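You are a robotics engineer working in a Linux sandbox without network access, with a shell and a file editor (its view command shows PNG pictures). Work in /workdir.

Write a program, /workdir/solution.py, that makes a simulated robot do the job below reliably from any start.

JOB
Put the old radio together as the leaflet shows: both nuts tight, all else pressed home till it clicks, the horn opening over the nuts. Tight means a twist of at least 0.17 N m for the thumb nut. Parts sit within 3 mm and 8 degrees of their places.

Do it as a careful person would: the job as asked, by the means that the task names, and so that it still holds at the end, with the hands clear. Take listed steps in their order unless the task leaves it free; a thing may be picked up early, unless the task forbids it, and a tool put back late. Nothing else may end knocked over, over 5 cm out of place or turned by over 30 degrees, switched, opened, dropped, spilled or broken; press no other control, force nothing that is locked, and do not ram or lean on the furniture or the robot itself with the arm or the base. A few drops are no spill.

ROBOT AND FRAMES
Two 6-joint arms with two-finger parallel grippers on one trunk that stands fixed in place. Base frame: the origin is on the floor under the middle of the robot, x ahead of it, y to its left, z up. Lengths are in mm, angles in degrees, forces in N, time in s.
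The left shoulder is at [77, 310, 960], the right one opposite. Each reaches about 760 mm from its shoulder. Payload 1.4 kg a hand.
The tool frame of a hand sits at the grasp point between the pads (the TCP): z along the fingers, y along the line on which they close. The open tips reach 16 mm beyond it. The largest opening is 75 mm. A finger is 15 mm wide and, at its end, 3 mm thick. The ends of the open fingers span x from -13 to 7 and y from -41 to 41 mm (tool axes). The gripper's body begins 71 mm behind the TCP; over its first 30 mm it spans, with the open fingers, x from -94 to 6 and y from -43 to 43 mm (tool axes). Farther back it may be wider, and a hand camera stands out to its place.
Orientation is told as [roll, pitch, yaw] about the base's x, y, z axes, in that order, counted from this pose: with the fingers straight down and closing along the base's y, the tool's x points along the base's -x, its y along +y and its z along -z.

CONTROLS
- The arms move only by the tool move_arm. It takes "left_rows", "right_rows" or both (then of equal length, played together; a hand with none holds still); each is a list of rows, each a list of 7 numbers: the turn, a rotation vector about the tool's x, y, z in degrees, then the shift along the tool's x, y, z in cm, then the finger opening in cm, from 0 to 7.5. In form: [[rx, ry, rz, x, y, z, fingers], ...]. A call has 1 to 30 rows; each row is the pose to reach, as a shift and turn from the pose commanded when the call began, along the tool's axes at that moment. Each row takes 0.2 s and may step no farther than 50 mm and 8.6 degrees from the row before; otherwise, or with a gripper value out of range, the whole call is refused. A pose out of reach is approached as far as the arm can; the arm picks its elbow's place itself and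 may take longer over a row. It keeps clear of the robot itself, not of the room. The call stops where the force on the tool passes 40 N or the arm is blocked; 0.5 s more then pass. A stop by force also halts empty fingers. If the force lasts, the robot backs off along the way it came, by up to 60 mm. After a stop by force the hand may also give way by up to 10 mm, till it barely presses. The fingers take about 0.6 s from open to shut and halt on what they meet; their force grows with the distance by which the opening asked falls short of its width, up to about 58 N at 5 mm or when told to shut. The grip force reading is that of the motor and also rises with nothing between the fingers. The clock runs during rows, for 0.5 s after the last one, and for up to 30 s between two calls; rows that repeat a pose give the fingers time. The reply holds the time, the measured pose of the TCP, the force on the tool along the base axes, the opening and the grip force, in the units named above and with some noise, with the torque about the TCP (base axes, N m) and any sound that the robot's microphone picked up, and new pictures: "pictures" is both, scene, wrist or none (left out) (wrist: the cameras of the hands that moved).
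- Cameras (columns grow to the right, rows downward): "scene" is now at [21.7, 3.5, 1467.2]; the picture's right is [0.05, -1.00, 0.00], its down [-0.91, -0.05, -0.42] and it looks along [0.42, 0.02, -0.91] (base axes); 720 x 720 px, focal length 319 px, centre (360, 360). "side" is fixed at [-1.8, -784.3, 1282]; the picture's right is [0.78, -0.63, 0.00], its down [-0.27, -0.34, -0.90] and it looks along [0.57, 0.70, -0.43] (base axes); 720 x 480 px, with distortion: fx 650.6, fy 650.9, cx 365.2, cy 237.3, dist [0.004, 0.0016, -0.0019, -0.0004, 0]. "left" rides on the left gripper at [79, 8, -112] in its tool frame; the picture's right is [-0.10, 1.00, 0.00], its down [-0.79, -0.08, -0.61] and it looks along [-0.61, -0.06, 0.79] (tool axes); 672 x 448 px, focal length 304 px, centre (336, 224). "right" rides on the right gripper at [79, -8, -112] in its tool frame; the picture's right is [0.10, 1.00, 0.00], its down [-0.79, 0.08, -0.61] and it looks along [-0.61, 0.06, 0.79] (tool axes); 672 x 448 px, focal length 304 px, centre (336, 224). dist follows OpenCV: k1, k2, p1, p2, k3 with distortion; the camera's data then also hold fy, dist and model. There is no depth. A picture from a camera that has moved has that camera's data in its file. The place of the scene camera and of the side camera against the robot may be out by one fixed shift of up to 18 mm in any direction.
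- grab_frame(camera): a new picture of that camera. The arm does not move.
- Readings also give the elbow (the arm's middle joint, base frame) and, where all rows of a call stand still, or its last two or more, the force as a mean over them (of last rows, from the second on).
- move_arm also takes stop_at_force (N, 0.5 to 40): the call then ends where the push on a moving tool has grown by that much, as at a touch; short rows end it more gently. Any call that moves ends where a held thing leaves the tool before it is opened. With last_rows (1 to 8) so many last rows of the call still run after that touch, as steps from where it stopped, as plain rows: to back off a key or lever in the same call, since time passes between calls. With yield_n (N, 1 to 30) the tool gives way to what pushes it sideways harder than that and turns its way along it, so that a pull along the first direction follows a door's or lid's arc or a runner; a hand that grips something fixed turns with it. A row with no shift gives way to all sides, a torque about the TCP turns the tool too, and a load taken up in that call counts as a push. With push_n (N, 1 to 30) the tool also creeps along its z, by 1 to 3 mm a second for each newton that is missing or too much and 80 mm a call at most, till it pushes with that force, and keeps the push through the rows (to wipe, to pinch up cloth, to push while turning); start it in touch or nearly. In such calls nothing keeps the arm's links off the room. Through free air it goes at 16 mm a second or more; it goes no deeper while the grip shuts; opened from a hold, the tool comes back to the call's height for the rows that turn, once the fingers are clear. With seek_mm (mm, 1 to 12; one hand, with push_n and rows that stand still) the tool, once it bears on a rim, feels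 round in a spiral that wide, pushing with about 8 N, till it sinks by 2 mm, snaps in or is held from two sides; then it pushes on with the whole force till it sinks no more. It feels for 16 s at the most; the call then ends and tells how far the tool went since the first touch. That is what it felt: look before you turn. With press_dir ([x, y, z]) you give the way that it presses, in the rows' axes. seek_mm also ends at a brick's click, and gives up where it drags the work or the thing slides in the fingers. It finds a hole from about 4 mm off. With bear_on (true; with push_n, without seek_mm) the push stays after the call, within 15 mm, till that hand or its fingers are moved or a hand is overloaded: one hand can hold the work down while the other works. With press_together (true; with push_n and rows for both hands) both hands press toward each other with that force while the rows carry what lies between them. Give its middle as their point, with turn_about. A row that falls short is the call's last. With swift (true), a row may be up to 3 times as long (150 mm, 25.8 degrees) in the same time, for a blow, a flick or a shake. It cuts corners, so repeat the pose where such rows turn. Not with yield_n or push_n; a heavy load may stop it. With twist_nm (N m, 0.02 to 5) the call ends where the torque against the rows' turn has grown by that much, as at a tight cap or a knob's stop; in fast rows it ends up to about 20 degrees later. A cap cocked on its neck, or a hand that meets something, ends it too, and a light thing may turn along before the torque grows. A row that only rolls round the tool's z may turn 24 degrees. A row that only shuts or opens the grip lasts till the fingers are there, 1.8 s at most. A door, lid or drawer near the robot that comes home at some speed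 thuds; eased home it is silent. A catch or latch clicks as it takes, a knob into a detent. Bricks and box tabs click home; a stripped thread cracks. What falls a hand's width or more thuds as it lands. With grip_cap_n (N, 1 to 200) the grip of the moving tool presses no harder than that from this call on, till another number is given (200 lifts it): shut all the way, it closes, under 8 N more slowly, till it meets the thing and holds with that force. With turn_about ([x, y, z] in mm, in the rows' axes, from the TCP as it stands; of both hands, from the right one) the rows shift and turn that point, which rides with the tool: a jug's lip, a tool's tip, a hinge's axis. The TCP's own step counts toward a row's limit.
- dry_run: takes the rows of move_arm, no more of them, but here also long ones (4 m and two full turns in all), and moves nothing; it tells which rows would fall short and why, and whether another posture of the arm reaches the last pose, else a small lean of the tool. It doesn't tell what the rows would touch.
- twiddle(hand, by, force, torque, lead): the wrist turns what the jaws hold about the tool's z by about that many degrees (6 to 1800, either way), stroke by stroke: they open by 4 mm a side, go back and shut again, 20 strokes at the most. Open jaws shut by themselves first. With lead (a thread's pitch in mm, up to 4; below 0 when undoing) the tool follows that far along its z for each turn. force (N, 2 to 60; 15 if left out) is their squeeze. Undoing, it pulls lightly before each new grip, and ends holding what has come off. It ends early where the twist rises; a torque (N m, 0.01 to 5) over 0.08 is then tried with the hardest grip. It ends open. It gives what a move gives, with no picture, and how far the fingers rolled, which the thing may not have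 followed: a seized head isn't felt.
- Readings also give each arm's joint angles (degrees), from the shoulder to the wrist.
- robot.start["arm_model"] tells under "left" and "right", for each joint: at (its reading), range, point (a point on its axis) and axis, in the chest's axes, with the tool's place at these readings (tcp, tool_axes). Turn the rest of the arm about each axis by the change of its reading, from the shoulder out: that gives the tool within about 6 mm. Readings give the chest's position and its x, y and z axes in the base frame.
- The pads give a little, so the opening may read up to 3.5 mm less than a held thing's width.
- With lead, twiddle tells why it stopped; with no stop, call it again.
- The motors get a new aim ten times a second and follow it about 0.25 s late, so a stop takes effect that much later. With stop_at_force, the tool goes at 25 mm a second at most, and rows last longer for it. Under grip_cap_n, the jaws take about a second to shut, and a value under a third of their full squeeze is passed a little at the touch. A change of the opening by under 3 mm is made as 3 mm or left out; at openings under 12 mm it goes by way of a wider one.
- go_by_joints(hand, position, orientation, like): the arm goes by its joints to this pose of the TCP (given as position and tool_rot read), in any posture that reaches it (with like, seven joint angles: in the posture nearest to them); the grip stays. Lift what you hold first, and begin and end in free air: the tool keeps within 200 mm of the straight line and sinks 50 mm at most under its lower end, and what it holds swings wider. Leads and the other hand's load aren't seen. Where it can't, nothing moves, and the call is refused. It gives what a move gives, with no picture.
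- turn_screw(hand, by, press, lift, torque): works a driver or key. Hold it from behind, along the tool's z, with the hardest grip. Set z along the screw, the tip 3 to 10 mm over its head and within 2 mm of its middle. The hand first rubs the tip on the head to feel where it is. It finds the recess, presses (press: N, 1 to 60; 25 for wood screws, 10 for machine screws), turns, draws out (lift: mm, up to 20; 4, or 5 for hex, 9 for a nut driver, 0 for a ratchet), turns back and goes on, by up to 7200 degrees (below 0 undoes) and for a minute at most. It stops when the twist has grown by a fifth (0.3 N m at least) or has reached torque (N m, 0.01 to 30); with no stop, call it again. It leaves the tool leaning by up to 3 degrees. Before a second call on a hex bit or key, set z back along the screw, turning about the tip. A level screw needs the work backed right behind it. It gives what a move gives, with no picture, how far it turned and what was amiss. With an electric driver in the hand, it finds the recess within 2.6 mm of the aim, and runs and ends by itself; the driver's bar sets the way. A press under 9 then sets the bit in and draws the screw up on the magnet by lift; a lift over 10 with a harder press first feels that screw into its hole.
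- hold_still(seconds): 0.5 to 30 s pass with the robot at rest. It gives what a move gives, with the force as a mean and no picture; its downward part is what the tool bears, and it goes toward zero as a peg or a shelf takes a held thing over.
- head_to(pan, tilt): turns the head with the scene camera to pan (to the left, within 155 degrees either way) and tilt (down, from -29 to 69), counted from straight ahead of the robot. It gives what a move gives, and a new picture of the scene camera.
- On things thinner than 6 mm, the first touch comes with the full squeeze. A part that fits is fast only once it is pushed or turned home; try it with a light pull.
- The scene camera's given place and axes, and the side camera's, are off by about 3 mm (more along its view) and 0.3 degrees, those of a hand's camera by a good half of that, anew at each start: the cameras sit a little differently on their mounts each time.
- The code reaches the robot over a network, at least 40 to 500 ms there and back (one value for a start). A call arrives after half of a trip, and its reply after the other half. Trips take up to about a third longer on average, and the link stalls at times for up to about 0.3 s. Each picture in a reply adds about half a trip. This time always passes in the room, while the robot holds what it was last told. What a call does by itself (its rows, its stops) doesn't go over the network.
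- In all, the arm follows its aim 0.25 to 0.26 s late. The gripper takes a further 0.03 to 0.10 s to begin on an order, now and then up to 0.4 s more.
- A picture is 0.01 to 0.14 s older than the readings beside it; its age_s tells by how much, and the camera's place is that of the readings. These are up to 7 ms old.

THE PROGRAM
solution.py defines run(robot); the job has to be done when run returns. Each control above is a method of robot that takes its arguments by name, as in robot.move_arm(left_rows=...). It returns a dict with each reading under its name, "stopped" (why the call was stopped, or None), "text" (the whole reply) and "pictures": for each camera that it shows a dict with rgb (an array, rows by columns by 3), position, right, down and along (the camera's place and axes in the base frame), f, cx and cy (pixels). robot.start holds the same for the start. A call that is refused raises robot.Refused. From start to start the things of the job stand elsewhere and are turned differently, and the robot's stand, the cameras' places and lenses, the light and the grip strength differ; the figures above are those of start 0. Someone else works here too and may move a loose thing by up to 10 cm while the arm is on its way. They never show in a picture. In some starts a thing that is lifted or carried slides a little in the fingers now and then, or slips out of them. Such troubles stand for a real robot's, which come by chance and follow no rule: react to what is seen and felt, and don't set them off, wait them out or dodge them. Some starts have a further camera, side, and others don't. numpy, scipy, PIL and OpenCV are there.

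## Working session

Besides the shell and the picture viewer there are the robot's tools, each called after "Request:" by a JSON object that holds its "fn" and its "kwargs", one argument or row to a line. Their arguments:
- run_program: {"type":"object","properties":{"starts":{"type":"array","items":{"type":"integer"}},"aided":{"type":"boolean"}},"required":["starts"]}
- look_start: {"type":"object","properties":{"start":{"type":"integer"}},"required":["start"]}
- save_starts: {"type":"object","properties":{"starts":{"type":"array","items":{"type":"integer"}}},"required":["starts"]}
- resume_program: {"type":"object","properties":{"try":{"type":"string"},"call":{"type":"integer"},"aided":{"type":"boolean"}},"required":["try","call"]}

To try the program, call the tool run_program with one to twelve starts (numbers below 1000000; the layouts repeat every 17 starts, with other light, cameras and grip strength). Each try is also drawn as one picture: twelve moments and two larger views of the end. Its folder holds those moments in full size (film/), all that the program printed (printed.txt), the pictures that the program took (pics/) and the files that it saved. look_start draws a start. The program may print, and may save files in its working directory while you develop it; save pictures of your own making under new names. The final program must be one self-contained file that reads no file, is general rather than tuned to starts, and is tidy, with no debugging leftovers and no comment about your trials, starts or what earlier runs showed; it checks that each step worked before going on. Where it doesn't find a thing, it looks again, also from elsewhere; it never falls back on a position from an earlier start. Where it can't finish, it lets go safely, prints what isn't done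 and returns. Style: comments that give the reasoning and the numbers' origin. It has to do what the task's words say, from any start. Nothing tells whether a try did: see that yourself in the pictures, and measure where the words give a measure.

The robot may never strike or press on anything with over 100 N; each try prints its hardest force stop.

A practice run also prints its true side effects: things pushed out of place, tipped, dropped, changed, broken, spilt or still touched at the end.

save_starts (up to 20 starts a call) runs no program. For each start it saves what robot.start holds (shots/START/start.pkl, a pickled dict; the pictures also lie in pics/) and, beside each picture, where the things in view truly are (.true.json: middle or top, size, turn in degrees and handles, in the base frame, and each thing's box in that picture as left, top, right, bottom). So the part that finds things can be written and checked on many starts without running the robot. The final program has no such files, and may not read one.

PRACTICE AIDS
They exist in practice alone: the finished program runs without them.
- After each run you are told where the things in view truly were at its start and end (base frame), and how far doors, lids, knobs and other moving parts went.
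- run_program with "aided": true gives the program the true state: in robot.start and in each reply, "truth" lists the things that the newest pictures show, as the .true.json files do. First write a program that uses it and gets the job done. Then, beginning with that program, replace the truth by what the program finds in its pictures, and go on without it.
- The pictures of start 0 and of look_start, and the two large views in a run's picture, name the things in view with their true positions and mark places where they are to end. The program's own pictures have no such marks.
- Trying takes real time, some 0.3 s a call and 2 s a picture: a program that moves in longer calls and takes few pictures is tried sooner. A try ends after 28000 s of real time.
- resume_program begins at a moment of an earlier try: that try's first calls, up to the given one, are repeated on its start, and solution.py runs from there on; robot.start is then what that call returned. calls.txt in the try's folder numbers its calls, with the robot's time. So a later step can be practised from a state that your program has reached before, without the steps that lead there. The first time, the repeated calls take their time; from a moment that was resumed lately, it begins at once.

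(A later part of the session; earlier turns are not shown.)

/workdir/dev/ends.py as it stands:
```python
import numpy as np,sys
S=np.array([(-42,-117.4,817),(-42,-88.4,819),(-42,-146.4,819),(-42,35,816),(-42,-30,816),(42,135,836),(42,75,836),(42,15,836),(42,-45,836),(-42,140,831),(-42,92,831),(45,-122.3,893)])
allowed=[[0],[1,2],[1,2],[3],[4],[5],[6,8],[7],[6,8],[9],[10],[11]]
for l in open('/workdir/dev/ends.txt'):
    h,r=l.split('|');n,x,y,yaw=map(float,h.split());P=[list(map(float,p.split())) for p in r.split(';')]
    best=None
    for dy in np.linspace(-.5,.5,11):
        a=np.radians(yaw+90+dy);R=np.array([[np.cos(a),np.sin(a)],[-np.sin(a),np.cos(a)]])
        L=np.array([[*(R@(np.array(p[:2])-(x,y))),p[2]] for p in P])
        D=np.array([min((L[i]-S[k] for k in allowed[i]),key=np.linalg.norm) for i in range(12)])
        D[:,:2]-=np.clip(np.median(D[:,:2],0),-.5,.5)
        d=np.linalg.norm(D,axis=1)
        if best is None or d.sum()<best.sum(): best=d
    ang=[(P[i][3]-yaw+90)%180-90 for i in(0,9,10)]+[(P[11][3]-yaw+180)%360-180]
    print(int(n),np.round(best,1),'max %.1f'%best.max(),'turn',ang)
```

Request:
{"fn": "run_program", "kwargs": {
  "starts": [124,126,127,128,130,134,137,138]
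}}

```text
start 124: the program ran to its end; ended at 1481 s after 680 calls; force stops 0; side effects: none; picture: runs/033_start124/film.png
truly, at the start (base frame, mm): radio cabinet middle [535.0, -90.0, 779.0], turned -90.0 degrees; brass link middle [439.0, -372.0, 749.0], turned 122.0 degrees; thumb nut middle [392.0, -255.0, 748.0], turned 103.0 degrees; thumb nut middle [361.0, -300.0, 748.0], turned 97.0 degrees; radio knob middle [362.0, -489.0, 751.0], turned 42.0 degrees; radio knob middle [463.0, -532.0, 751.0], turned -4.0 degrees; radio valve middle [592.0, 156.0, 757.0], turned 19.0 degrees; radio valve middle [586.0, 292.0, 757.0], turned -124.0 degrees; radio valve middle [376.0, -118.0, 757.0], turned -69.0 degrees; radio valve middle [370.0, 341.0, 757.0], turned -2.0 degrees; tuning coil middle [476.0, 341.0, 748.0], turned -175.0 degrees; tuning coil middle [383.0, 23.0, 748.0], turned -158.0 degrees; speaker horn middle [571.0, -371.0, 841.0], turned -104.0 degrees; coil holder middle [420.0, 195.0, 750.0], turned -90.0 degrees
truly, at the end (base frame, mm): radio cabinet middle [534.0, -91.0, 779.0], turned -90.0 degrees; brass link middle [491.0, -208.0, 817.0], turned 90.0 degrees; thumb nut middle [491.0, -236.0, 819.0], turned 110.0 degrees; thumb nut middle [491.0, -178.0, 819.0], turned 81.0 degrees; radio knob middle [492.0, -55.0, 816.0], turned -151.0 degrees; radio knob middle [492.0, -120.0, 816.0], turned 64.0 degrees; radio valve middle [576.0, 44.0, 836.0], turned 91.0 degrees; radio valve middle [576.0, -16.0, 836.0], turned -179.0 degrees; radio valve middle [578.0, -76.0, 836.0], turned 168.0 degrees; radio valve middle [576.0, -136.0, 836.0], turned 63.0 degrees; tuning coil middle [493.0, 50.0, 831.0],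 turned 90.0 degrees; tuning coil middle [492.0, 2.0, 831.0], turned 90.0 degrees; speaker horn middle [579.0, -213.0, 893.0], turned -89.0 degrees
The radio is put together.

start 126: the program ran to its end; ended at 1512 s after 696 calls; force stops 0; side effects: none; picture: runs/033_start126/film.png
truly, at the start (base frame, mm): radio cabinet middle [586.0, 13.0, 779.0], turned -89.0 degrees; brass link middle [386.0, -116.0, 749.0], turned -97.0 degrees; thumb nut middle [654.0, -226.0, 748.0], turned 16.0 degrees; thumb nut middle [407.0, -330.0, 748.0], turned -11.0 degrees; radio knob middle [408.0, 58.0, 751.0], turned 45.0 degrees; radio knob middle [420.0, -278.0, 751.0], turned -141.0 degrees; radio valve middle [541.0, 440.0, 757.0], turned 35.0 degrees; radio valve middle [423.0, 138.0, 757.0], turned -18.0 degrees; radio valve middle [382.0, 319.0, 757.0], turned 28.0 degrees; radio valve middle [441.0, 426.0, 757.0], turned 86.0 degrees; tuning coil middle [563.0, 294.0, 748.0], turned -120.0 degrees; tuning coil middle [413.0, 223.0, 748.0], turned -90.0 degrees; speaker horn middle [605.0, -375.0, 789.0], turned 139.0 degrees; coil holder middle [470.0, 295.0, 750.0], turned -90.0 degrees
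truly, at the end (base frame, mm): radio cabinet middle [585.0, 12.0, 779.0], turned -89.0 degrees; brass link middle [544.0, -106.0, 817.0], turned -89.0 degrees; thumb nut middle [545.0, -134.0, 819.0], turned 84.0 degrees; thumb nut middle [544.0, -76.0, 819.0], turned -26.0 degrees; radio knob middle [543.0, 47.0, 816.0], turned -22.0 degrees; radio knob middle [544.0, -18.0, 816.0], turned -47.0 degrees; radio valve middle [626.0, 148.0, 836.0], turned 106.0 degrees; radio valve middle [626.0, 88.0, 836.0], turned -164.0 degrees; radio valve middle [628.0, 28.0, 836.0], turned -168.0 degrees; radio valve middle [628.0, -32.0, 836.0], turned 179.0 degrees; tuning coil middle [542.0, 152.0, 831.0], turned 91.0 degrees; tuning coil middle [542.0, 104.0, 831.0], turned 90.0 degrees; speaker horn middle [632.0, -109.0, 893.0], turned -87.0 degrees
The radio is put together.

start 127: the program ran to its end; ended at 1727 s after 666 calls; force stops 0; side effects: none; picture: runs/033_start127/film.png
truly, at the start (base frame, mm): radio cabinet middle [535.0, 10.0, 779.0], turned -90.0 degrees; brass link middle [373.0, 14.0, 749.0], turned -174.0 degrees; thumb nut middle [449.0, -330.0, 748.0], turned -177.0 degrees; thumb nut middle [363.0, -156.0, 748.0], turned -176.0 degrees; radio knob middle [352.0, -363.0, 751.0], turned 16.0 degrees; radio knob middle [412.0, -158.0, 751.0], turned 87.0 degrees; radio valve middle [424.0, 437.0, 757.0], turned 133.0 degrees; radio valve middle [395.0, -73.0, 757.0], turned -71.0 degrees; radio valve middle [360.0, 121.0, 757.0], turned -69.0 degrees; radio valve middle [571.0, 430.0, 757.0], turned 7.0 degrees; tuning coil middle [573.0, 311.0, 748.0], turned -90.0 degrees; tuning coil middle [340.0, 267.0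, 748.0], turned 82.0 degrees; speaker horn middle [560.0, -384.0, 789.0], turned 158.0 degrees; coil holder middle [420.0, 295.0, 750.0], turned -90.0 degrees
truly, at the end (base frame, mm): radio cabinet middle [535.0, 10.0, 779.0], turned -90.0 degrees; brass link middle [492.0, -108.0, 817.0], turned 90.0 degrees; thumb nut middle [493.0, -78.0, 819.0], turned -175.0 degrees; thumb nut middle [492.0, -136.0, 819.0], turned -110.0 degrees; radio knob middle [493.0, 45.0, 816.0], turned 123.0 degrees; radio knob middle [493.0, -20.0, 816.0], turned 99.0 degrees; radio valve middle [577.0, 144.0, 836.0], turned 103.0 degrees; radio valve middle [577.0, 84.0, 836.0], turned -175.0 degrees; radio valve middle [578.0, 25.0, 836.0], turned -178.0 degrees; radio valve middle [578.0, -35.0, 836.0], turned 150.0 degrees; tuning coil middle [493.0, 150.0, 831.0], turned 89.0 degrees; tuning coil middle [493.0, 102.0, 831.0], turned 90.0 degrees; speaker horn middle [580.0, -112.0, 893.0], turned -87.0 degrees; coil holder middle [420.0, 295.0, 750.0], turned -90.0 degrees
silver valve: the fingers met something
The radio is put together.

start 128: the program ran to its end; ended at 1474 s after 703 calls; force stops 1, the hardest at 40 N; side effects: none; picture: runs/033_start128/film.png
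truly, at the start (base frame, mm): radio cabinet middle [534.0, -13.0, 779.0], turned -89.0 degrees; brass link middle [438.0, -306.0, 749.0], turned -132.0 degrees; thumb nut middle [400.0, 49.0, 748.0], turned 100.0 degrees; thumb nut middle [365.0, -28.0, 748.0], turned 162.0 degrees; radio knob middle [376.0, -121.0, 751.0], turned -45.0 degrees; radio knob middle [454.0, -408.0, 751.0], turned -45.0 degrees; radio valve middle [517.0, 345.0, 757.0], turned 146.0 degrees; radio valve middle [558.0, 262.0, 757.0], turned -99.0 degrees; radio valve middle [348.0, 286.0, 757.0], turned -107.0 degrees; radio valve middle [338.0, 134.0, 757.0], turned 165.0 degrees; tuning coil middle [448.0, 433.0, 748.0], turned 80.0 degrees; tuning coil middle [611.0, 260.0, 748.0], turned 57.0 degrees; speaker horn middle [585.0, -293.0, 841.0], turned -115.0 degrees; coil holder middle [420.0, 295.0, 750.0], turned -90.0 degrees
truly, at the end (base frame, mm): radio cabinet middle [533.0, -13.0, 779.0], turned -89.0 degrees; brass link middle [492.0, -131.0, 817.0], turned -89.0 degrees; thumb nut middle [492.0, -102.0, 819.0], turned 156.0 degrees; thumb nut middle [493.0, -160.0, 819.0], turned 158.0 degrees; radio knob middle [490.0, 21.0, 816.0], turned -9.0 degrees; radio knob middle [491.0, -44.0, 816.0], turned -161.0 degrees; radio valve middle [572.0, 123.0, 836.0], turned 119.0 degrees; radio valve middle [575.0, -57.0, 836.0], turned -165.0 degrees; radio valve middle [575.0, 3.0, 836.0], turned -148.0 degrees; radio valve middle [574.0, 63.0, 836.0], turned -137.0 degrees; tuning coil middle [488.0, 126.0, 831.0], turned 91.0 degrees; tuning coil middle [489.0, 78.0, 831.0], turned 90.0 degrees; speaker horn middle [581.0, -134.0, 893.0], turned -89.0 degrees; coil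 holder middle [420.0, 295.0, 750.0], turned -90.0 degrees
cream knob: it did not click
cream knob: the fingers did not close on it as they should
The radio is put together.

start 130: the program ran to its end; ended at 1772 s after 919 calls; force stops 0; side effects: none; picture: runs/033_start130/film.png
truly, at the start (base frame, mm): radio cabinet middle [585.0, 60.0, 779.0], turned -90.0 degrees; brass link middle [567.0, -196.0, 749.0], turned 160.0 degrees; thumb nut middle [415.0, 57.0, 748.0], turned 31.0 degrees; thumb nut middle [440.0, -65.0, 748.0], turned -102.0 degrees; radio knob middle [431.0, -249.0, 751.0], turned -61.0 degrees; radio knob middle [388.0, -160.0, 751.0], turned -99.0 degrees; radio valve middle [379.0, 325.0, 757.0], turned -15.0 degrees; radio valve middle [441.0, 491.0, 757.0], turned 163.0 degrees; radio valve middle [432.0, 125.0, 756.0], turned -159.0 degrees; radio valve middle [625.0, 311.0, 757.0], turned 108.0 degrees; tuning coil middle [468.0, 239.0, 755.0], turned 61.0 degrees; tuning coil middle [434.0, 191.0, 748.0], turned -118.0 degrees; speaker horn middle [608.0, -344.0, 789.0], turned 0.0 degrees; coil holder middle [470.0, 345.0, 750.0], turned -90.0 degrees
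truly, at the end (base frame, mm): radio cabinet middle [584.0, 60.0, 779.0], turned -90.0 degrees; brass link middle [541.0, -58.0, 817.0], turned 89.0 degrees; thumb nut middle [541.0, -28.0, 819.0], turned -46.0 degrees; thumb nut middle [541.0, -86.0, 819.0], turned -68.0 degrees; radio knob middle [542.0, 95.0, 816.0], turned 22.0 degrees; radio knob middle [542.0, 30.0, 816.0], turned -76.0 degrees; radio valve middle [627.0, 194.0, 836.0], turned 104.0 degrees; radio valve middle [627.0, 135.0, 836.0], turned -154.0 degrees; radio valve middle [627.0, 75.0, 836.0], turned -157.0 degrees; radio valve middle [626.0, 15.0, 836.0], turned 177.0 degrees; tuning coil middle [543.0, 200.0, 831.0], turned 89.0 degrees; tuning coil middle [543.0, 152.0, 831.0], turned 90.0 degrees; speaker horn middle [629.0, -62.0, 893.0], turned -88.0 degrees; coil holder middle [470.0, 345.0, 750.0], turned -90.0 degrees
The radio is put together.

start 134: the program ran to its end; ended at 1640 s after 725 calls; force stops 0; side effects: none; picture: runs/033_start134/film.png
truly, at the start (base frame, mm): radio cabinet middle [535.0, 60.0, 779.0], turned -90.0 degrees; brass link middle [587.0, -384.0, 749.0], turned -17.0 degrees; thumb nut middle [438.0, -345.0, 748.0], turned -46.0 degrees; thumb nut middle [374.0, -29.0, 748.0], turned 134.0 degrees; radio knob middle [347.0, 84.0, 751.0], turned -14.0 degrees; radio knob middle [338.0, -127.0, 751.0], turned -164.0 degrees; radio valve middle [594.0, 429.0, 757.0], turned -129.0 degrees; radio valve middle [459.0, 507.0, 757.0], turned -108.0 degrees; radio valve middle [373.0, 216.0, 757.0], turned 95.0 degrees; radio valve middle [536.0, 434.0, 757.0], turned 100.0 degrees; tuning coil middle [524.0, 316.0,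 748.0], turned -10.0 degrees; tuning coil middle [612.0, 303.0, 748.0], turned 55.0 degrees; speaker horn middle [478.0, -227.0, 789.0], turned 34.0 degrees; coil holder middle [420.0, 345.0, 750.0], turned -90.0 degrees
truly, at the end (base frame, mm): radio cabinet middle [533.0, 60.0, 779.0], turned -91.0 degrees; brass link middle [489.0, -56.0, 817.0], turned 89.0 degrees; thumb nut middle [489.0, -85.0, 819.0], turned 6.0 degrees; thumb nut middle [490.0, -27.0, 819.0], turned 177.0 degrees; radio knob middle [492.0, 96.0, 816.0], turned 54.0 degrees; radio knob middle [491.0, 31.0, 816.0], turned -59.0 degrees; radio valve middle [577.0, 194.0, 836.0], turned 104.0 degrees; radio valve middle [576.0, 135.0, 836.0], turned -134.0 degrees; radio valve middle [575.0, 75.0, 836.0], turned -149.0 degrees; radio valve middle [575.0, 15.0, 836.0], turned -168.0 degrees; tuning coil middle [493.0, 201.0, 831.0], turned 89.0 degrees; tuning coil middle [492.0, 153.0, 831.0], turned 89.0 degrees; speaker horn middle [578.0, -62.0, 893.0], turned -89.0 degrees; coil holder middle [420.0, 345.0, 750.0], turned -90.0 degrees
The radio is put together.

start 137: the program ran to its end; ended at 1649 s after 692 calls; force stops 0; side effects: none; picture: runs/033_start137/film.png
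truly, at the start (base frame, mm): radio cabinet middle [535.0, -40.0, 779.0], turned -90.0 degrees; brass link middle [376.0, -220.0, 749.0], turned 138.0 degrees; thumb nut middle [429.0, -310.0, 748.0], turned 24.0 degrees; thumb nut middle [374.0, -372.0, 748.0], turned -30.0 degrees; radio knob middle [439.0, -378.0, 751.0], turned -9.0 degrees; radio knob middle [534.0, -460.0, 751.0], turned 21.0 degrees; radio valve middle [549.0, 323.0, 756.0], turned -124.0 degrees; radio valve middle [609.0, 372.0, 756.0], turned -42.0 degrees; radio valve middle [545.0, 163.0, 757.0], turned -115.0 degrees; radio valve middle [329.0, 203.0, 757.0], turned -101.0 degrees; tuning coil middle [380.0, 21.0, 748.0], turned -112.0 degrees; tuning coil middle [509.0, 214.0, 758.0], turned -113.0 degrees; speaker horn middle [564.0, -332.0, 841.0], turned -118.0 degrees; coil holder middle [430.0, 240.0, 750.0], turned -80.0 degrees
truly, at the end (base frame, mm): radio cabinet middle [535.0, -40.0, 779.0], turned -90.0 degrees; brass link middle [492.0, -158.0, 817.0], turned 90.0 degrees; thumb nut middle [493.0, -186.0, 819.0], turned -43.0 degrees; thumb nut middle [493.0, -128.0, 819.0], turned -176.0 degrees; radio knob middle [493.0, -5.0, 816.0], turned 8.0 degrees; radio knob middle [493.0, -70.0, 816.0], turned 124.0 degrees; radio valve middle [577.0, 93.0, 836.0], turned 120.0 degrees; radio valve middle [577.0, -85.0, 836.0], turned -170.0 degrees; radio valve middle [577.0, -25.0, 836.0], turned -136.0 degrees; radio valve middle [578.0, 35.0, 836.0], turned -159.0 degrees; tuning coil middle [493.0, 100.0, 831.0], turned 90.0 degrees; tuning coil middle [493.0, 52.0, 831.0], turned -89.0 degrees; speaker horn middle [581.0, -162.0, 893.0], turned -88.0 degrees
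thumb nut: the fingers did not close on it as they should
thumb nut: it slipped out of the fingers
The radio is put together.

start 138: the program ran to its end; ended at 2497 s after 1093 calls; force stops 0; side effects: none; picture: runs/033_start138/film.png
truly, at the start (base frame, mm): radio cabinet middle [533.0, 34.0, 779.0], turned 88.0 degrees; brass link middle [384.0, -111.0, 749.0], turned 39.0 degrees; thumb nut middle [364.0, -177.0, 748.0], turned 101.0 degrees; thumb nut middle [439.0, -265.0, 748.0], turned 51.0 degrees; radio knob middle [376.0, 38.0, 751.0], turned -134.0 degrees; radio knob middle [388.0, -280.0, 751.0], turned -3.0 degrees; radio valve middle [608.0, 280.0, 783.0], turned -76.0 degrees; radio valve middle [515.0, 278.0, 757.0], turned -178.0 degrees; radio valve middle [372.0, 204.0, 757.0], turned 175.0 degrees; radio valve middle [555.0, 408.0, 757.0], turned -122.0 degrees; tuning coil middle [358.0, 345.0, 748.0], turned -98.0 degrees; tuning coil middle [394.0, 123.0, 748.0], turned -24.0 degrees; speaker horn middle [583.0, -358.0, 789.0], turned 175.0 degrees; coil holder middle [420.0, 295.0, 750.0], turned -90.0 degrees
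truly, at the end (base frame, mm): radio cabinet middle [533.0, 34.0, 779.0], turned 88.0 degrees; brass link middle [579.0, 151.0, 817.0], turned 88.0 degrees; thumb nut middle [578.0, 121.0, 819.0], turned 124.0 degrees; thumb nut middle [580.0, 179.0, 819.0], turned 141.0 degrees; radio knob middle [574.0, -2.0, 816.0], turned 163.0 degrees; radio knob middle [576.0, 63.0, 816.0], turned 96.0 degrees; radio valve middle [488.0, -100.0, 836.0], turned -49.0 degrees; radio valve middle [489.0, -40.0, 836.0], turned 103.0 degrees; radio valve middle [491.0, 20.0, 836.0], turned 103.0 degrees; radio valve middle [493.0, 80.0, 836.0], turned 112.0 degrees; tuning coil middle [571.0, -107.0, 831.0], turned -92.0 degrees; tuning coil middle [572.0, -59.0, 831.0], turned -91.0 degrees; speaker horn middle [491.0, 158.0, 893.0], turned 87.0 degrees; coil holder middle [420.0, 295.0, 750.0], turned -90.0 degrees
green coil: it did not find its hole
The radio is put together.
```

```bash
cd /workdir && cat >> dev/ends.txt <<'EOF'
124 534 -91 -90 | 491 -208 817 90; 491 -236 819; 491 -178 819; 492 -55 816; 492 -120 816; 576 44 836; 576 -16 836; 578 -76 836; 576 -136 836; 493 50 831 90; 492 2 831 90; 579 -213 893 -89
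126 585 12 -89 | 544 -106 817 -89; 545 -134 819; 544 -76 819; 543 47 816; 544 -18 816; 626 148 836; 626 88 836; 628 28 836; 628 -32 836; 542 152 831 91; 542 104 831 90; 632 -109 893 -87
127 535 10 -90 | 492 -108 817 90; 493 -78 819; 492 -136 819; 493 45 816; 493 -20 816; 577 144 836; 577 84 836; 578 25 836; 578 -35 836; 493 150 831 89; 493 102 831 90; 580 -112 893 -87
128 533 -13 -89 | 492 -131 817 -89; 492 -102 819; 493 -160 819; 490 21 816; 491 -44 816; 572 123 836; 575 -57 836; 575 3 836; 574 63 836; 488 126 831 91; 489 78 831 90; 581 -134 893 -89
130 584 60 -90 | 541 -58 817 89; 541 -28 819; 541 -86 819; 542 95 816; 542 30 816; 627 194 836; 627 135 836; 627 75 836; 626 15 836; 543 200 831 89; 543 152 831 90; 629 -62 893 -88
134 533 60 -91 | 489 -56 817 89; 489 -85 819; 490 -27 819; 492 96 816; 491 31 816; 577 194 836; 576 135 836; 575 75 836; 575 15 836; 493 201 831 89; 492 153 831 89; 578 -62 893 -89
137 535 -40 -90 | 492 -158 817 90; 493 -186 819; 493 -128 819; 493 -5 816; 493 -70 816; 577 93 836; 577 -85 836; 577 -25 836; 578 35 836; 493 100 831 90; 493 52 831 -89; 581 -162 893 -88
138 533 34 88 | 579 151 817 88; 578 121 819; 580 179 819; 574 -2 816; 576 63 816; 488 -100 836; 489 -40 836; 491 20 836; 493 80 836; 571 -107 831 -92; 572 -59 831 -91; 491 158 893 87
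EOF
python dev/ends.py; cmp solution.py solution_032.py.bak; ls runs/033_start137/pics | wc -l;  ls runs/033_start137/pics | head -70 | tr '\n' ' '; cat dev/mont.py
```

```text
108 [0.6 0.4 0.4 0.  0.  1.4 0.  1.  1.4 0.  0.  1. ] max 1.4 turn [-1.0, 1.0, -1.0, 4.0]
112 [0.6 0.3 0.7 0.5 0.2 0.6 0.6 0.7 0.4 0.3 0.2 0.9] max 0.9 turn [-1.0, -1.0, -1.0, 1.0]
114 [0.2 0.3 0.1 0.4 0.6 0.1 1.1 1.3 0.4 0.3 0.3 0.9] max 1.3 turn [-1.0, 0.0, -1.0, 3.0]
115 [0.9 0.5 0.7 0.2 0.5 0.1 0.5 1.1 0.6 0.1 0.4 0.3] max 1.1 turn [0.0, 0.0, 0.0, 2.0]
116 [0.3 0.3 0.3 0.4 0.4 0.9 0.3 1.5 1.8 0.1 0.2 1.1] max 1.8 turn [-1.0, 0.0, -1.0, -1.0]
119 [0.7 0.4 0.6 0.2 0.6 1.1 0.5 1.4 0.3 0.2 0.  0.9] max 1.4 turn [0.0, 0.0, 0.0, 2.0]
122 [1.1 0.5 0.2 0.2 0.5 0.5 0.6 1.3 0.8 0.2 0.6 0.9] max 1.3 turn [0.0, 0.0, 1.0, 1.0]
123 [0.8 0.3 0.3 0.4 0.4 0.9 0.7 0.5 0.3 0.1 0.2 1. ] max 1.0 turn [0.0, 0.0, 0.0, 0.0]
124 [0.4 0.6 0.7 0.3 0.4 0.9 0.5 2.  0.4 0.2 0.6 0.9] max 2.0 turn [0.0, 0.0, 0.0, 1.0]
126 [0.9 0.3 0.5 0.1 0.3 0.1 0.7 0.7 0.1 0.1 0.5 0.4] max 0.9 turn [0.0, 0.0, -1.0, 2.0]
127 [1.2 0.4 1.1 0.  0.  1.  1.  1.  1.  0.  0.  0.3] max 1.2 turn [0.0, -1.0, 0.0, 3.0]
128 [0.6 0.  0.1 0.4 0.4 0.2 0.3 0.8 0.8 0.4 0.4 1.4] max 1.4 turn [0.0, 0.0, -1.0, 0.0]
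130 [0.9 0.6 0.2 0.4 0.2 0.6 0.5 0.9 0.4 0.2 0.3 1. ] max 1.0 turn [-1.0, -1.0, 0.0, 2.0]
134 [0.8 0.6 0.4 0.4 0.2 1.  0.1 0.4 0.4 0.1 0.3 1.4] max 1.4 turn [0.0, 0.0, 0.0, 2.0]
137 [1.2 0.4 0.4 0.  0.  2.  0.  0.  1.  0.  0.  1. ] max 2.0 turn [0.0, 0.0, 1.0, 2.0]
138 [0.9 0.2 0.4 0.3 0.3 0.8 0.3 0.3 0.4 0.2 0.6 1. ] max 1.0 turn [0.0, 0.0, 1.0, -1.0]
298
000_left.json 000_left.png 000_right.json 000_right.png 000_scene.json 000_scene.png 000_side.json 000_side.png 004_scene.json 004_scene.png 007_left.json 007_left.png 010_left.json 010_left.png 012_left.json 012_left.png 015_left.json 015_left.png 017_left.json 017_left.png 020_left.json 020_left.png 022_left.json 022_left.png 027_right.json 027_right.png 030_right.json 030_right.png 032_right.json 032_right.png 035_right.json 035_right.png 038_right.json 038_right.png 040_right.json 040_right.png 043_right.json 043_right.png 045_scene.json 045_scene.png 048_right.json 048_right.png 051_right.json 051_right.png 057_right.json 057_right.png 060_right.json 060_right.png 062_right.json 062_right.png 066_right.json 066_right.png 075_scene.json 075_scene.png 077_right.json 077_right.png 080_right.json 080_right.png 088_scene.json 088_scene.png 090_right.json 090_right.png 093_right.json 093_right.png 097_right.json 097_right.png 101_right.json 101_right.png 103_right.json 103_right.png import sys,cv2,numpy as np
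# usage: mont.py out cols scale rot180 crop(x0,y0,x1,y1|-) files...
out,cols,sc,rot,crop=sys.argv[1],int(sys.argv[2]),float(sys.argv[3]),int(sys.argv[4]),sys.argv[5]
ims=[]
for f in sys.argv[6:]:
    im=cv2.imread(f)
    if crop!='-':
        x0,y0,x1,y1=map(int,crop.split(','));im=im[y0:y1,x0:x1]
    if rot: im=im[::-1,::-1]
    im=cv2.resize(im,None,fx=sc,fy=sc,interpolation=cv2.INTER_CUBIC if sc>1 else cv2.INTER_AREA)
    cv2.putText(im,f.split('/')[-1][:-4],(3,12),0,0.45,(0,255,255),1)
    ims.append(im)
H=max(i.shape[0] for i in ims);W=max(i.shape[1] for i in ims)
ims=[cv2.copyMakeBorder(i,0,H-i.shape[0],0,W-i.shape[1],0) for i in ims]
while len(ims)%cols: ims.append(ims[0]*0)
cv2.imwrite(out,np.vstack([np.hstack(ims[i:i+cols]) for i in range(0,len(ims),cols)]))
```

View /workdir/runs/033_start137/film.png

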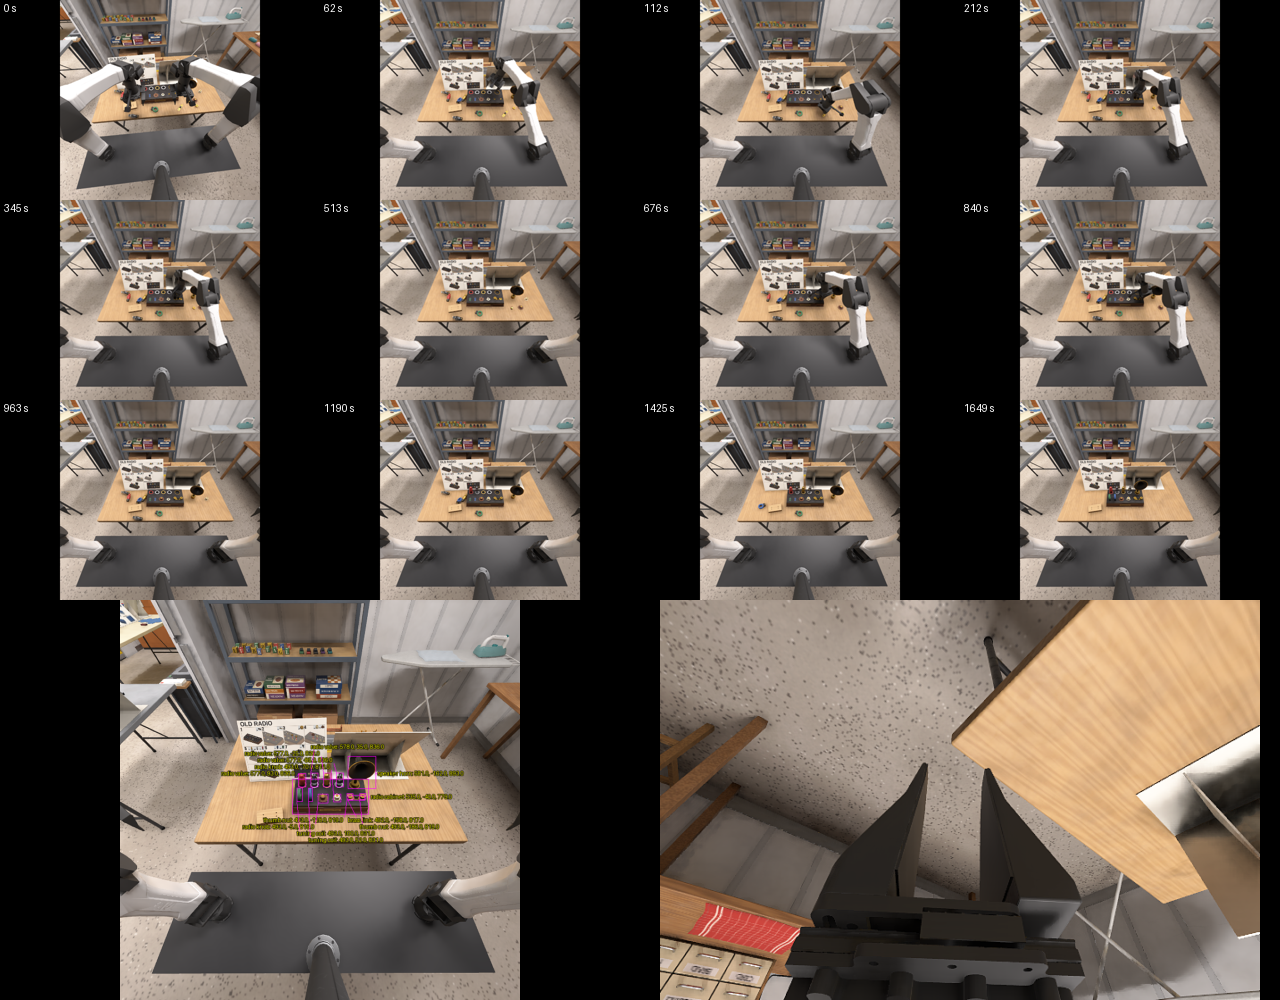

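View /workdir/runs/033_start138/film.png

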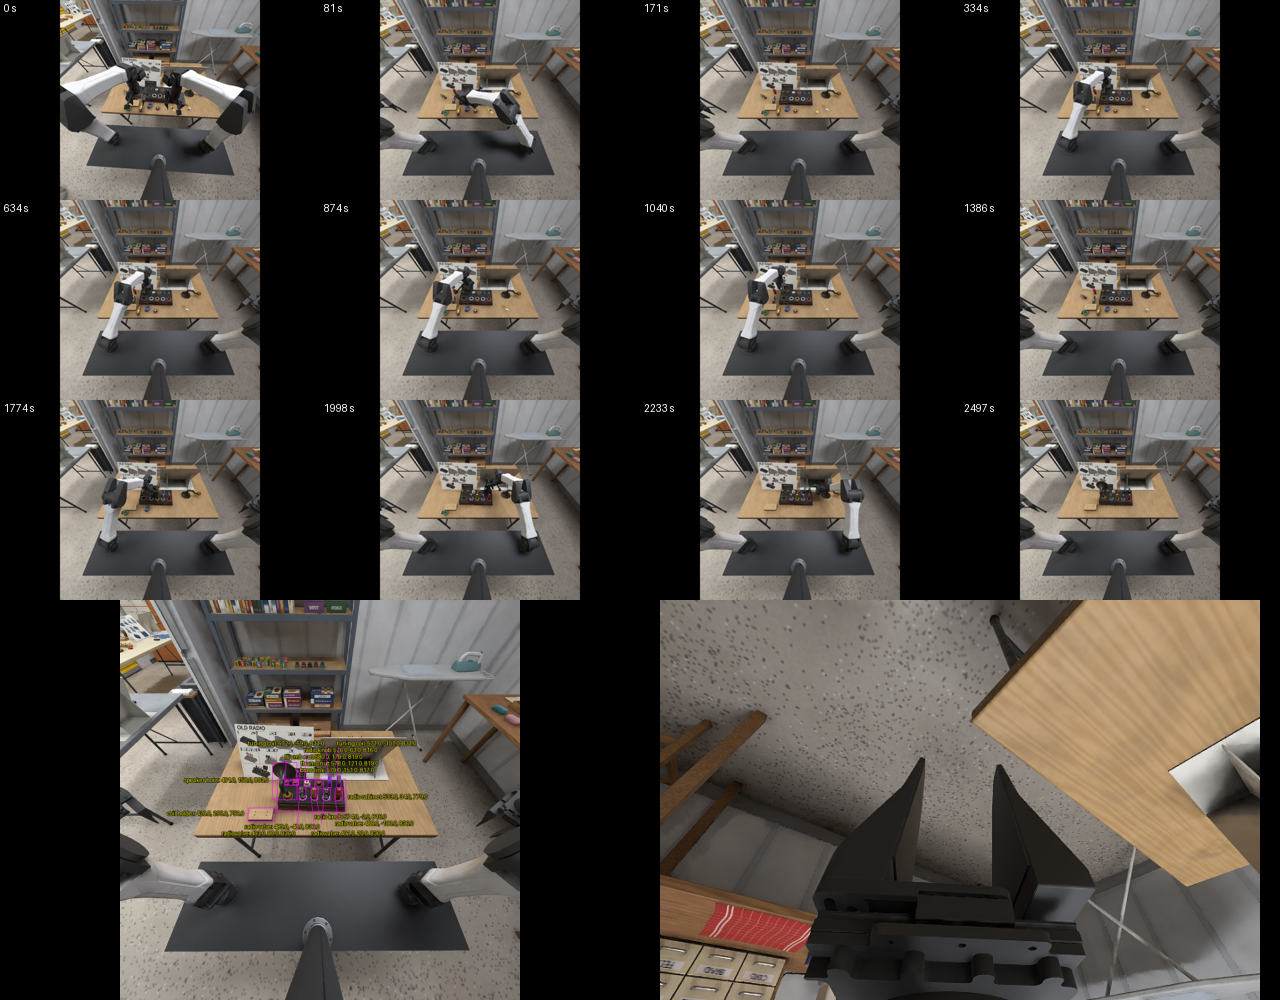

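```bash
cd /workdir && ls runs/033_start137/pics/*.png | sed 's/.*\///;s/.png//' | sed -n 26,48p | tr '\n' ' '; echo; ls runs/033_start128/pics/*scene.png | sed 's/.*\///;s/.png//' | tr '\n' ' '; echo; P=runs/033_start137/pics; python dev/mont.py v/a.png 4 0.5 1 - $(ls $P/*right.png | sed -n 15,30p)
```

```text
066_right 075_scene 077_right 080_right 088_scene 090_right 093_right 097_right 101_right 103_right 115_scene 117_right 140_right 162_right 184_right 210_right 219_scene 221_right 223_right 232_scene 234_right 236_right 240_right 
000_scene 004_scene 044_scene 071_scene 205_scene 356_scene 385_scene 425_scene 435_scene 491_scene 541_scene 586_scene 616_scene 644_scene 686_scene 714_scene 
```

View /workdir/v/a.png

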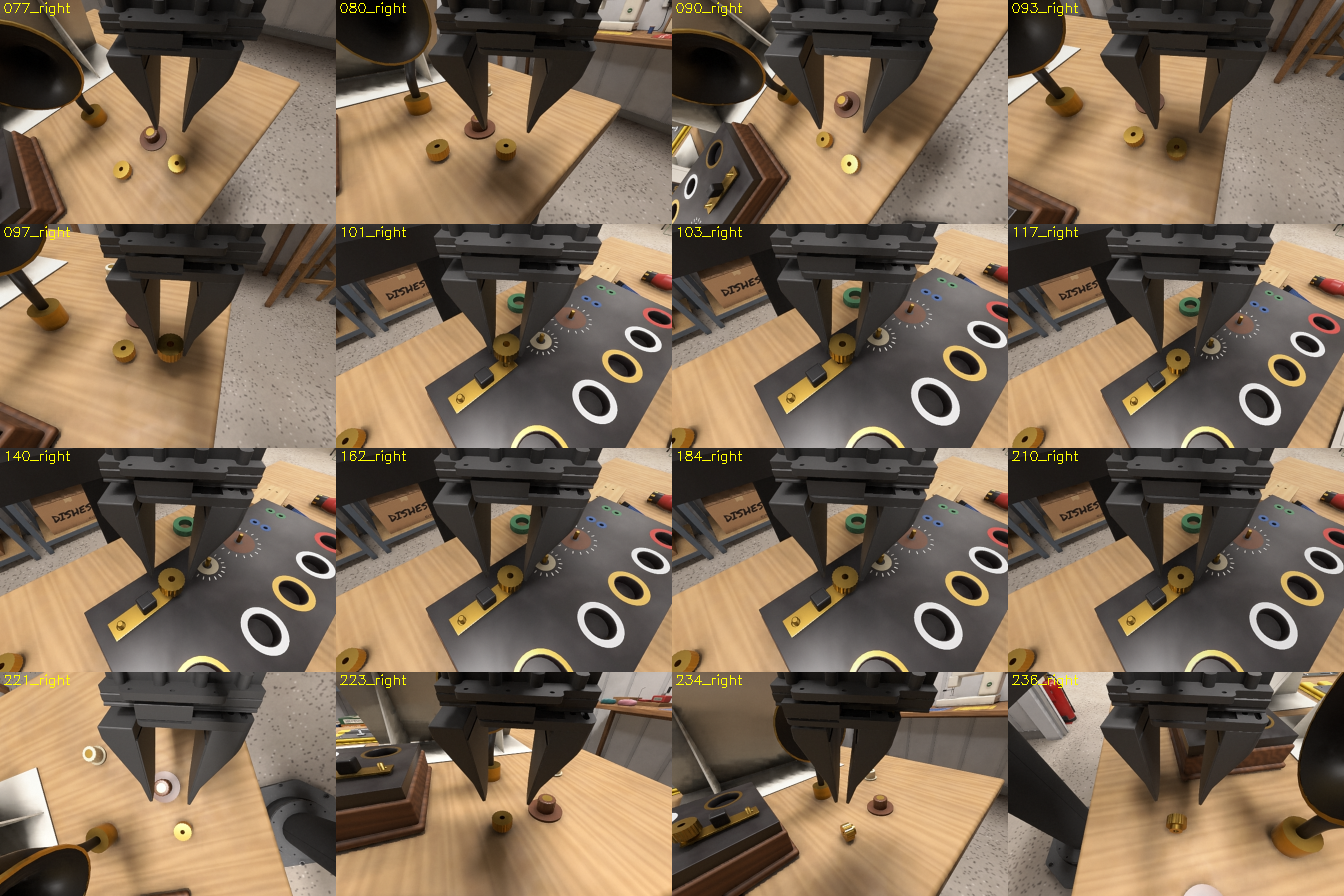

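```bash
cd /workdir && P=runs/033_start128/pics; Q=runs/033_start138/pics; ls $Q/*scene.png | sed 's/.*\///;s/.png//' | tr '\n' ' '; python dev/mont.py v/a.png 4 0.5 1 - $(ls $P/*right.png | awk -F/ '{n=substr($NF,1,3)+0; if(n>385&&n<470)print}' | head -16); python dev/mont.py v/b.png 3 1.6 0 220,200,500,420 $(ls $P/*scene.png | sed -n '7,9p')
```

```text
000_scene 004_scene 049_scene 079_scene 1085_scene 1114_scene 454_scene 673_scene 704_scene 731_scene 761_scene 806_scene 851_scene 902_scene 947_scene 
```

View /workdir/v/a.png

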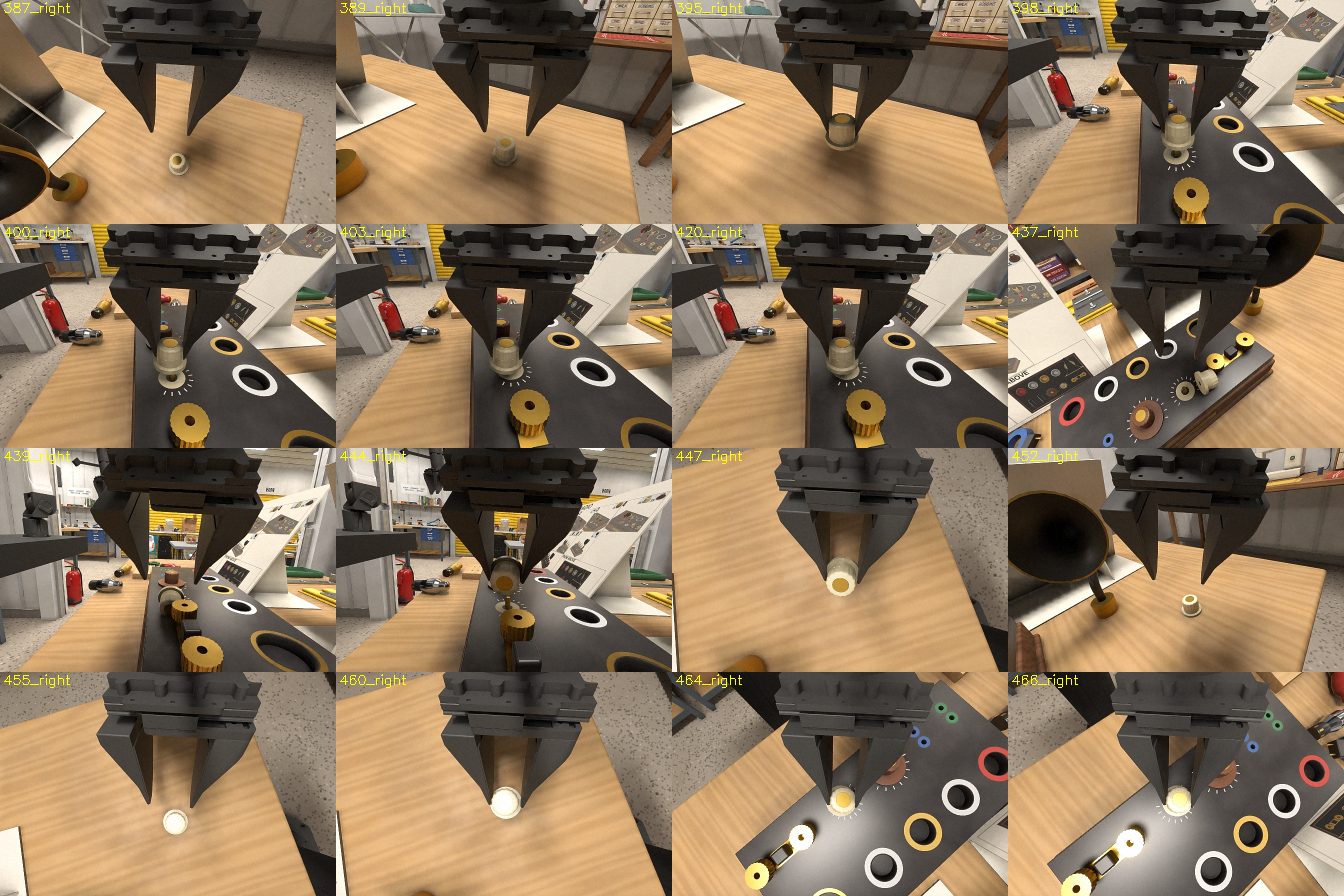

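```bash
cd /workdir && grep -n -i -E "trial|layout|earlier|debug|TRACE|truth|open\(|pickle|imread|imwrite|np\.load|TODO|practice|start [0-9]|runs? [0-9]" solution.py | cut -c1-160; echo ---; grep -n "print(" solution.py | cut -c1-130; echo ---; sed -n 1,45p solution.py; cmp solution.py runs/033_start138/solution.py && cmp solution.py runs/032_start108/solution.py && echo same
```

```text
1976:            trials, (first, last) = np.repeat(tools[None], 30, 0), tools[[0, -1], 2, 3]
1977:            trials[..., 2, 3] = min(first, last) + 10 * np.arange(30)[:, None]
1978:            needs = trials[shortfall(arm.joints(trials)).argmin(0), 0, 2, 3]
---
2678:                print(f"{thing.kind.name}: {setback}")
2698:                print(f"drawing back: {setback}")
2706:        print(setback)
2714:    print(f"Not fitted: {left}." if left else "The radio is put together.")
---
"""Puts the old radio together in the leaflet's order: link, nuts, knobs, valves, coils, horn.

The head camera finds the cabinet and the parts, and the cabinet serves to calibrate each arm with
its hand's camera. Each part is then looked at from close by, taken (and laid down for a new grip
if need be), lined up over its seat by sight and lowered into it. A click tells that a part is
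home, the wrist's torque that a nut is tight. After any setback the part is sought anew.
"""
import copy
import itertools
from collections import namedtuple

import cv2
import numpy as np
from numpy.lib.stride_tricks import sliding_window_view
from scipy import ndimage
from scipy.optimize import least_squares
from scipy.spatial import ConvexHull
from scipy.spatial.distance import cdist
from scipy.spatial.transform import Rotation

# ---------------------------------------------------------------------------------------------
# Poses. All are 4 x 4 matrices (or stacks of them), in mm and degrees.
# ---------------------------------------------------------------------------------------------

X, Y, Z = np.eye(3)


def unit(v):
    return v / (np.linalg.norm(v, axis=-1, keepdims=True) + 1e-12)


def pose(rot=None, at=(0, 0, 0)):
    rot, at = np.eye(3) if rot is None else np.asarray(rot), np.asarray(at, float)
    T = np.zeros(np.broadcast_shapes(rot.shape[:-2], at.shape[:-1]) + (4, 4))
    T[..., :3, :3], T[..., :3, 3], T[..., 3, 3] = rot, at, 1
    return T


def shift(v):
    return pose(at=v)


def turn(axis, degrees=1.0, about=(0, 0, 0)):
    """A turn by the rotation vector axis * degrees that leaves the point `about` in place."""
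    vector = np.radians(np.asarray(degrees, float)[..., None] * axis)
same
```

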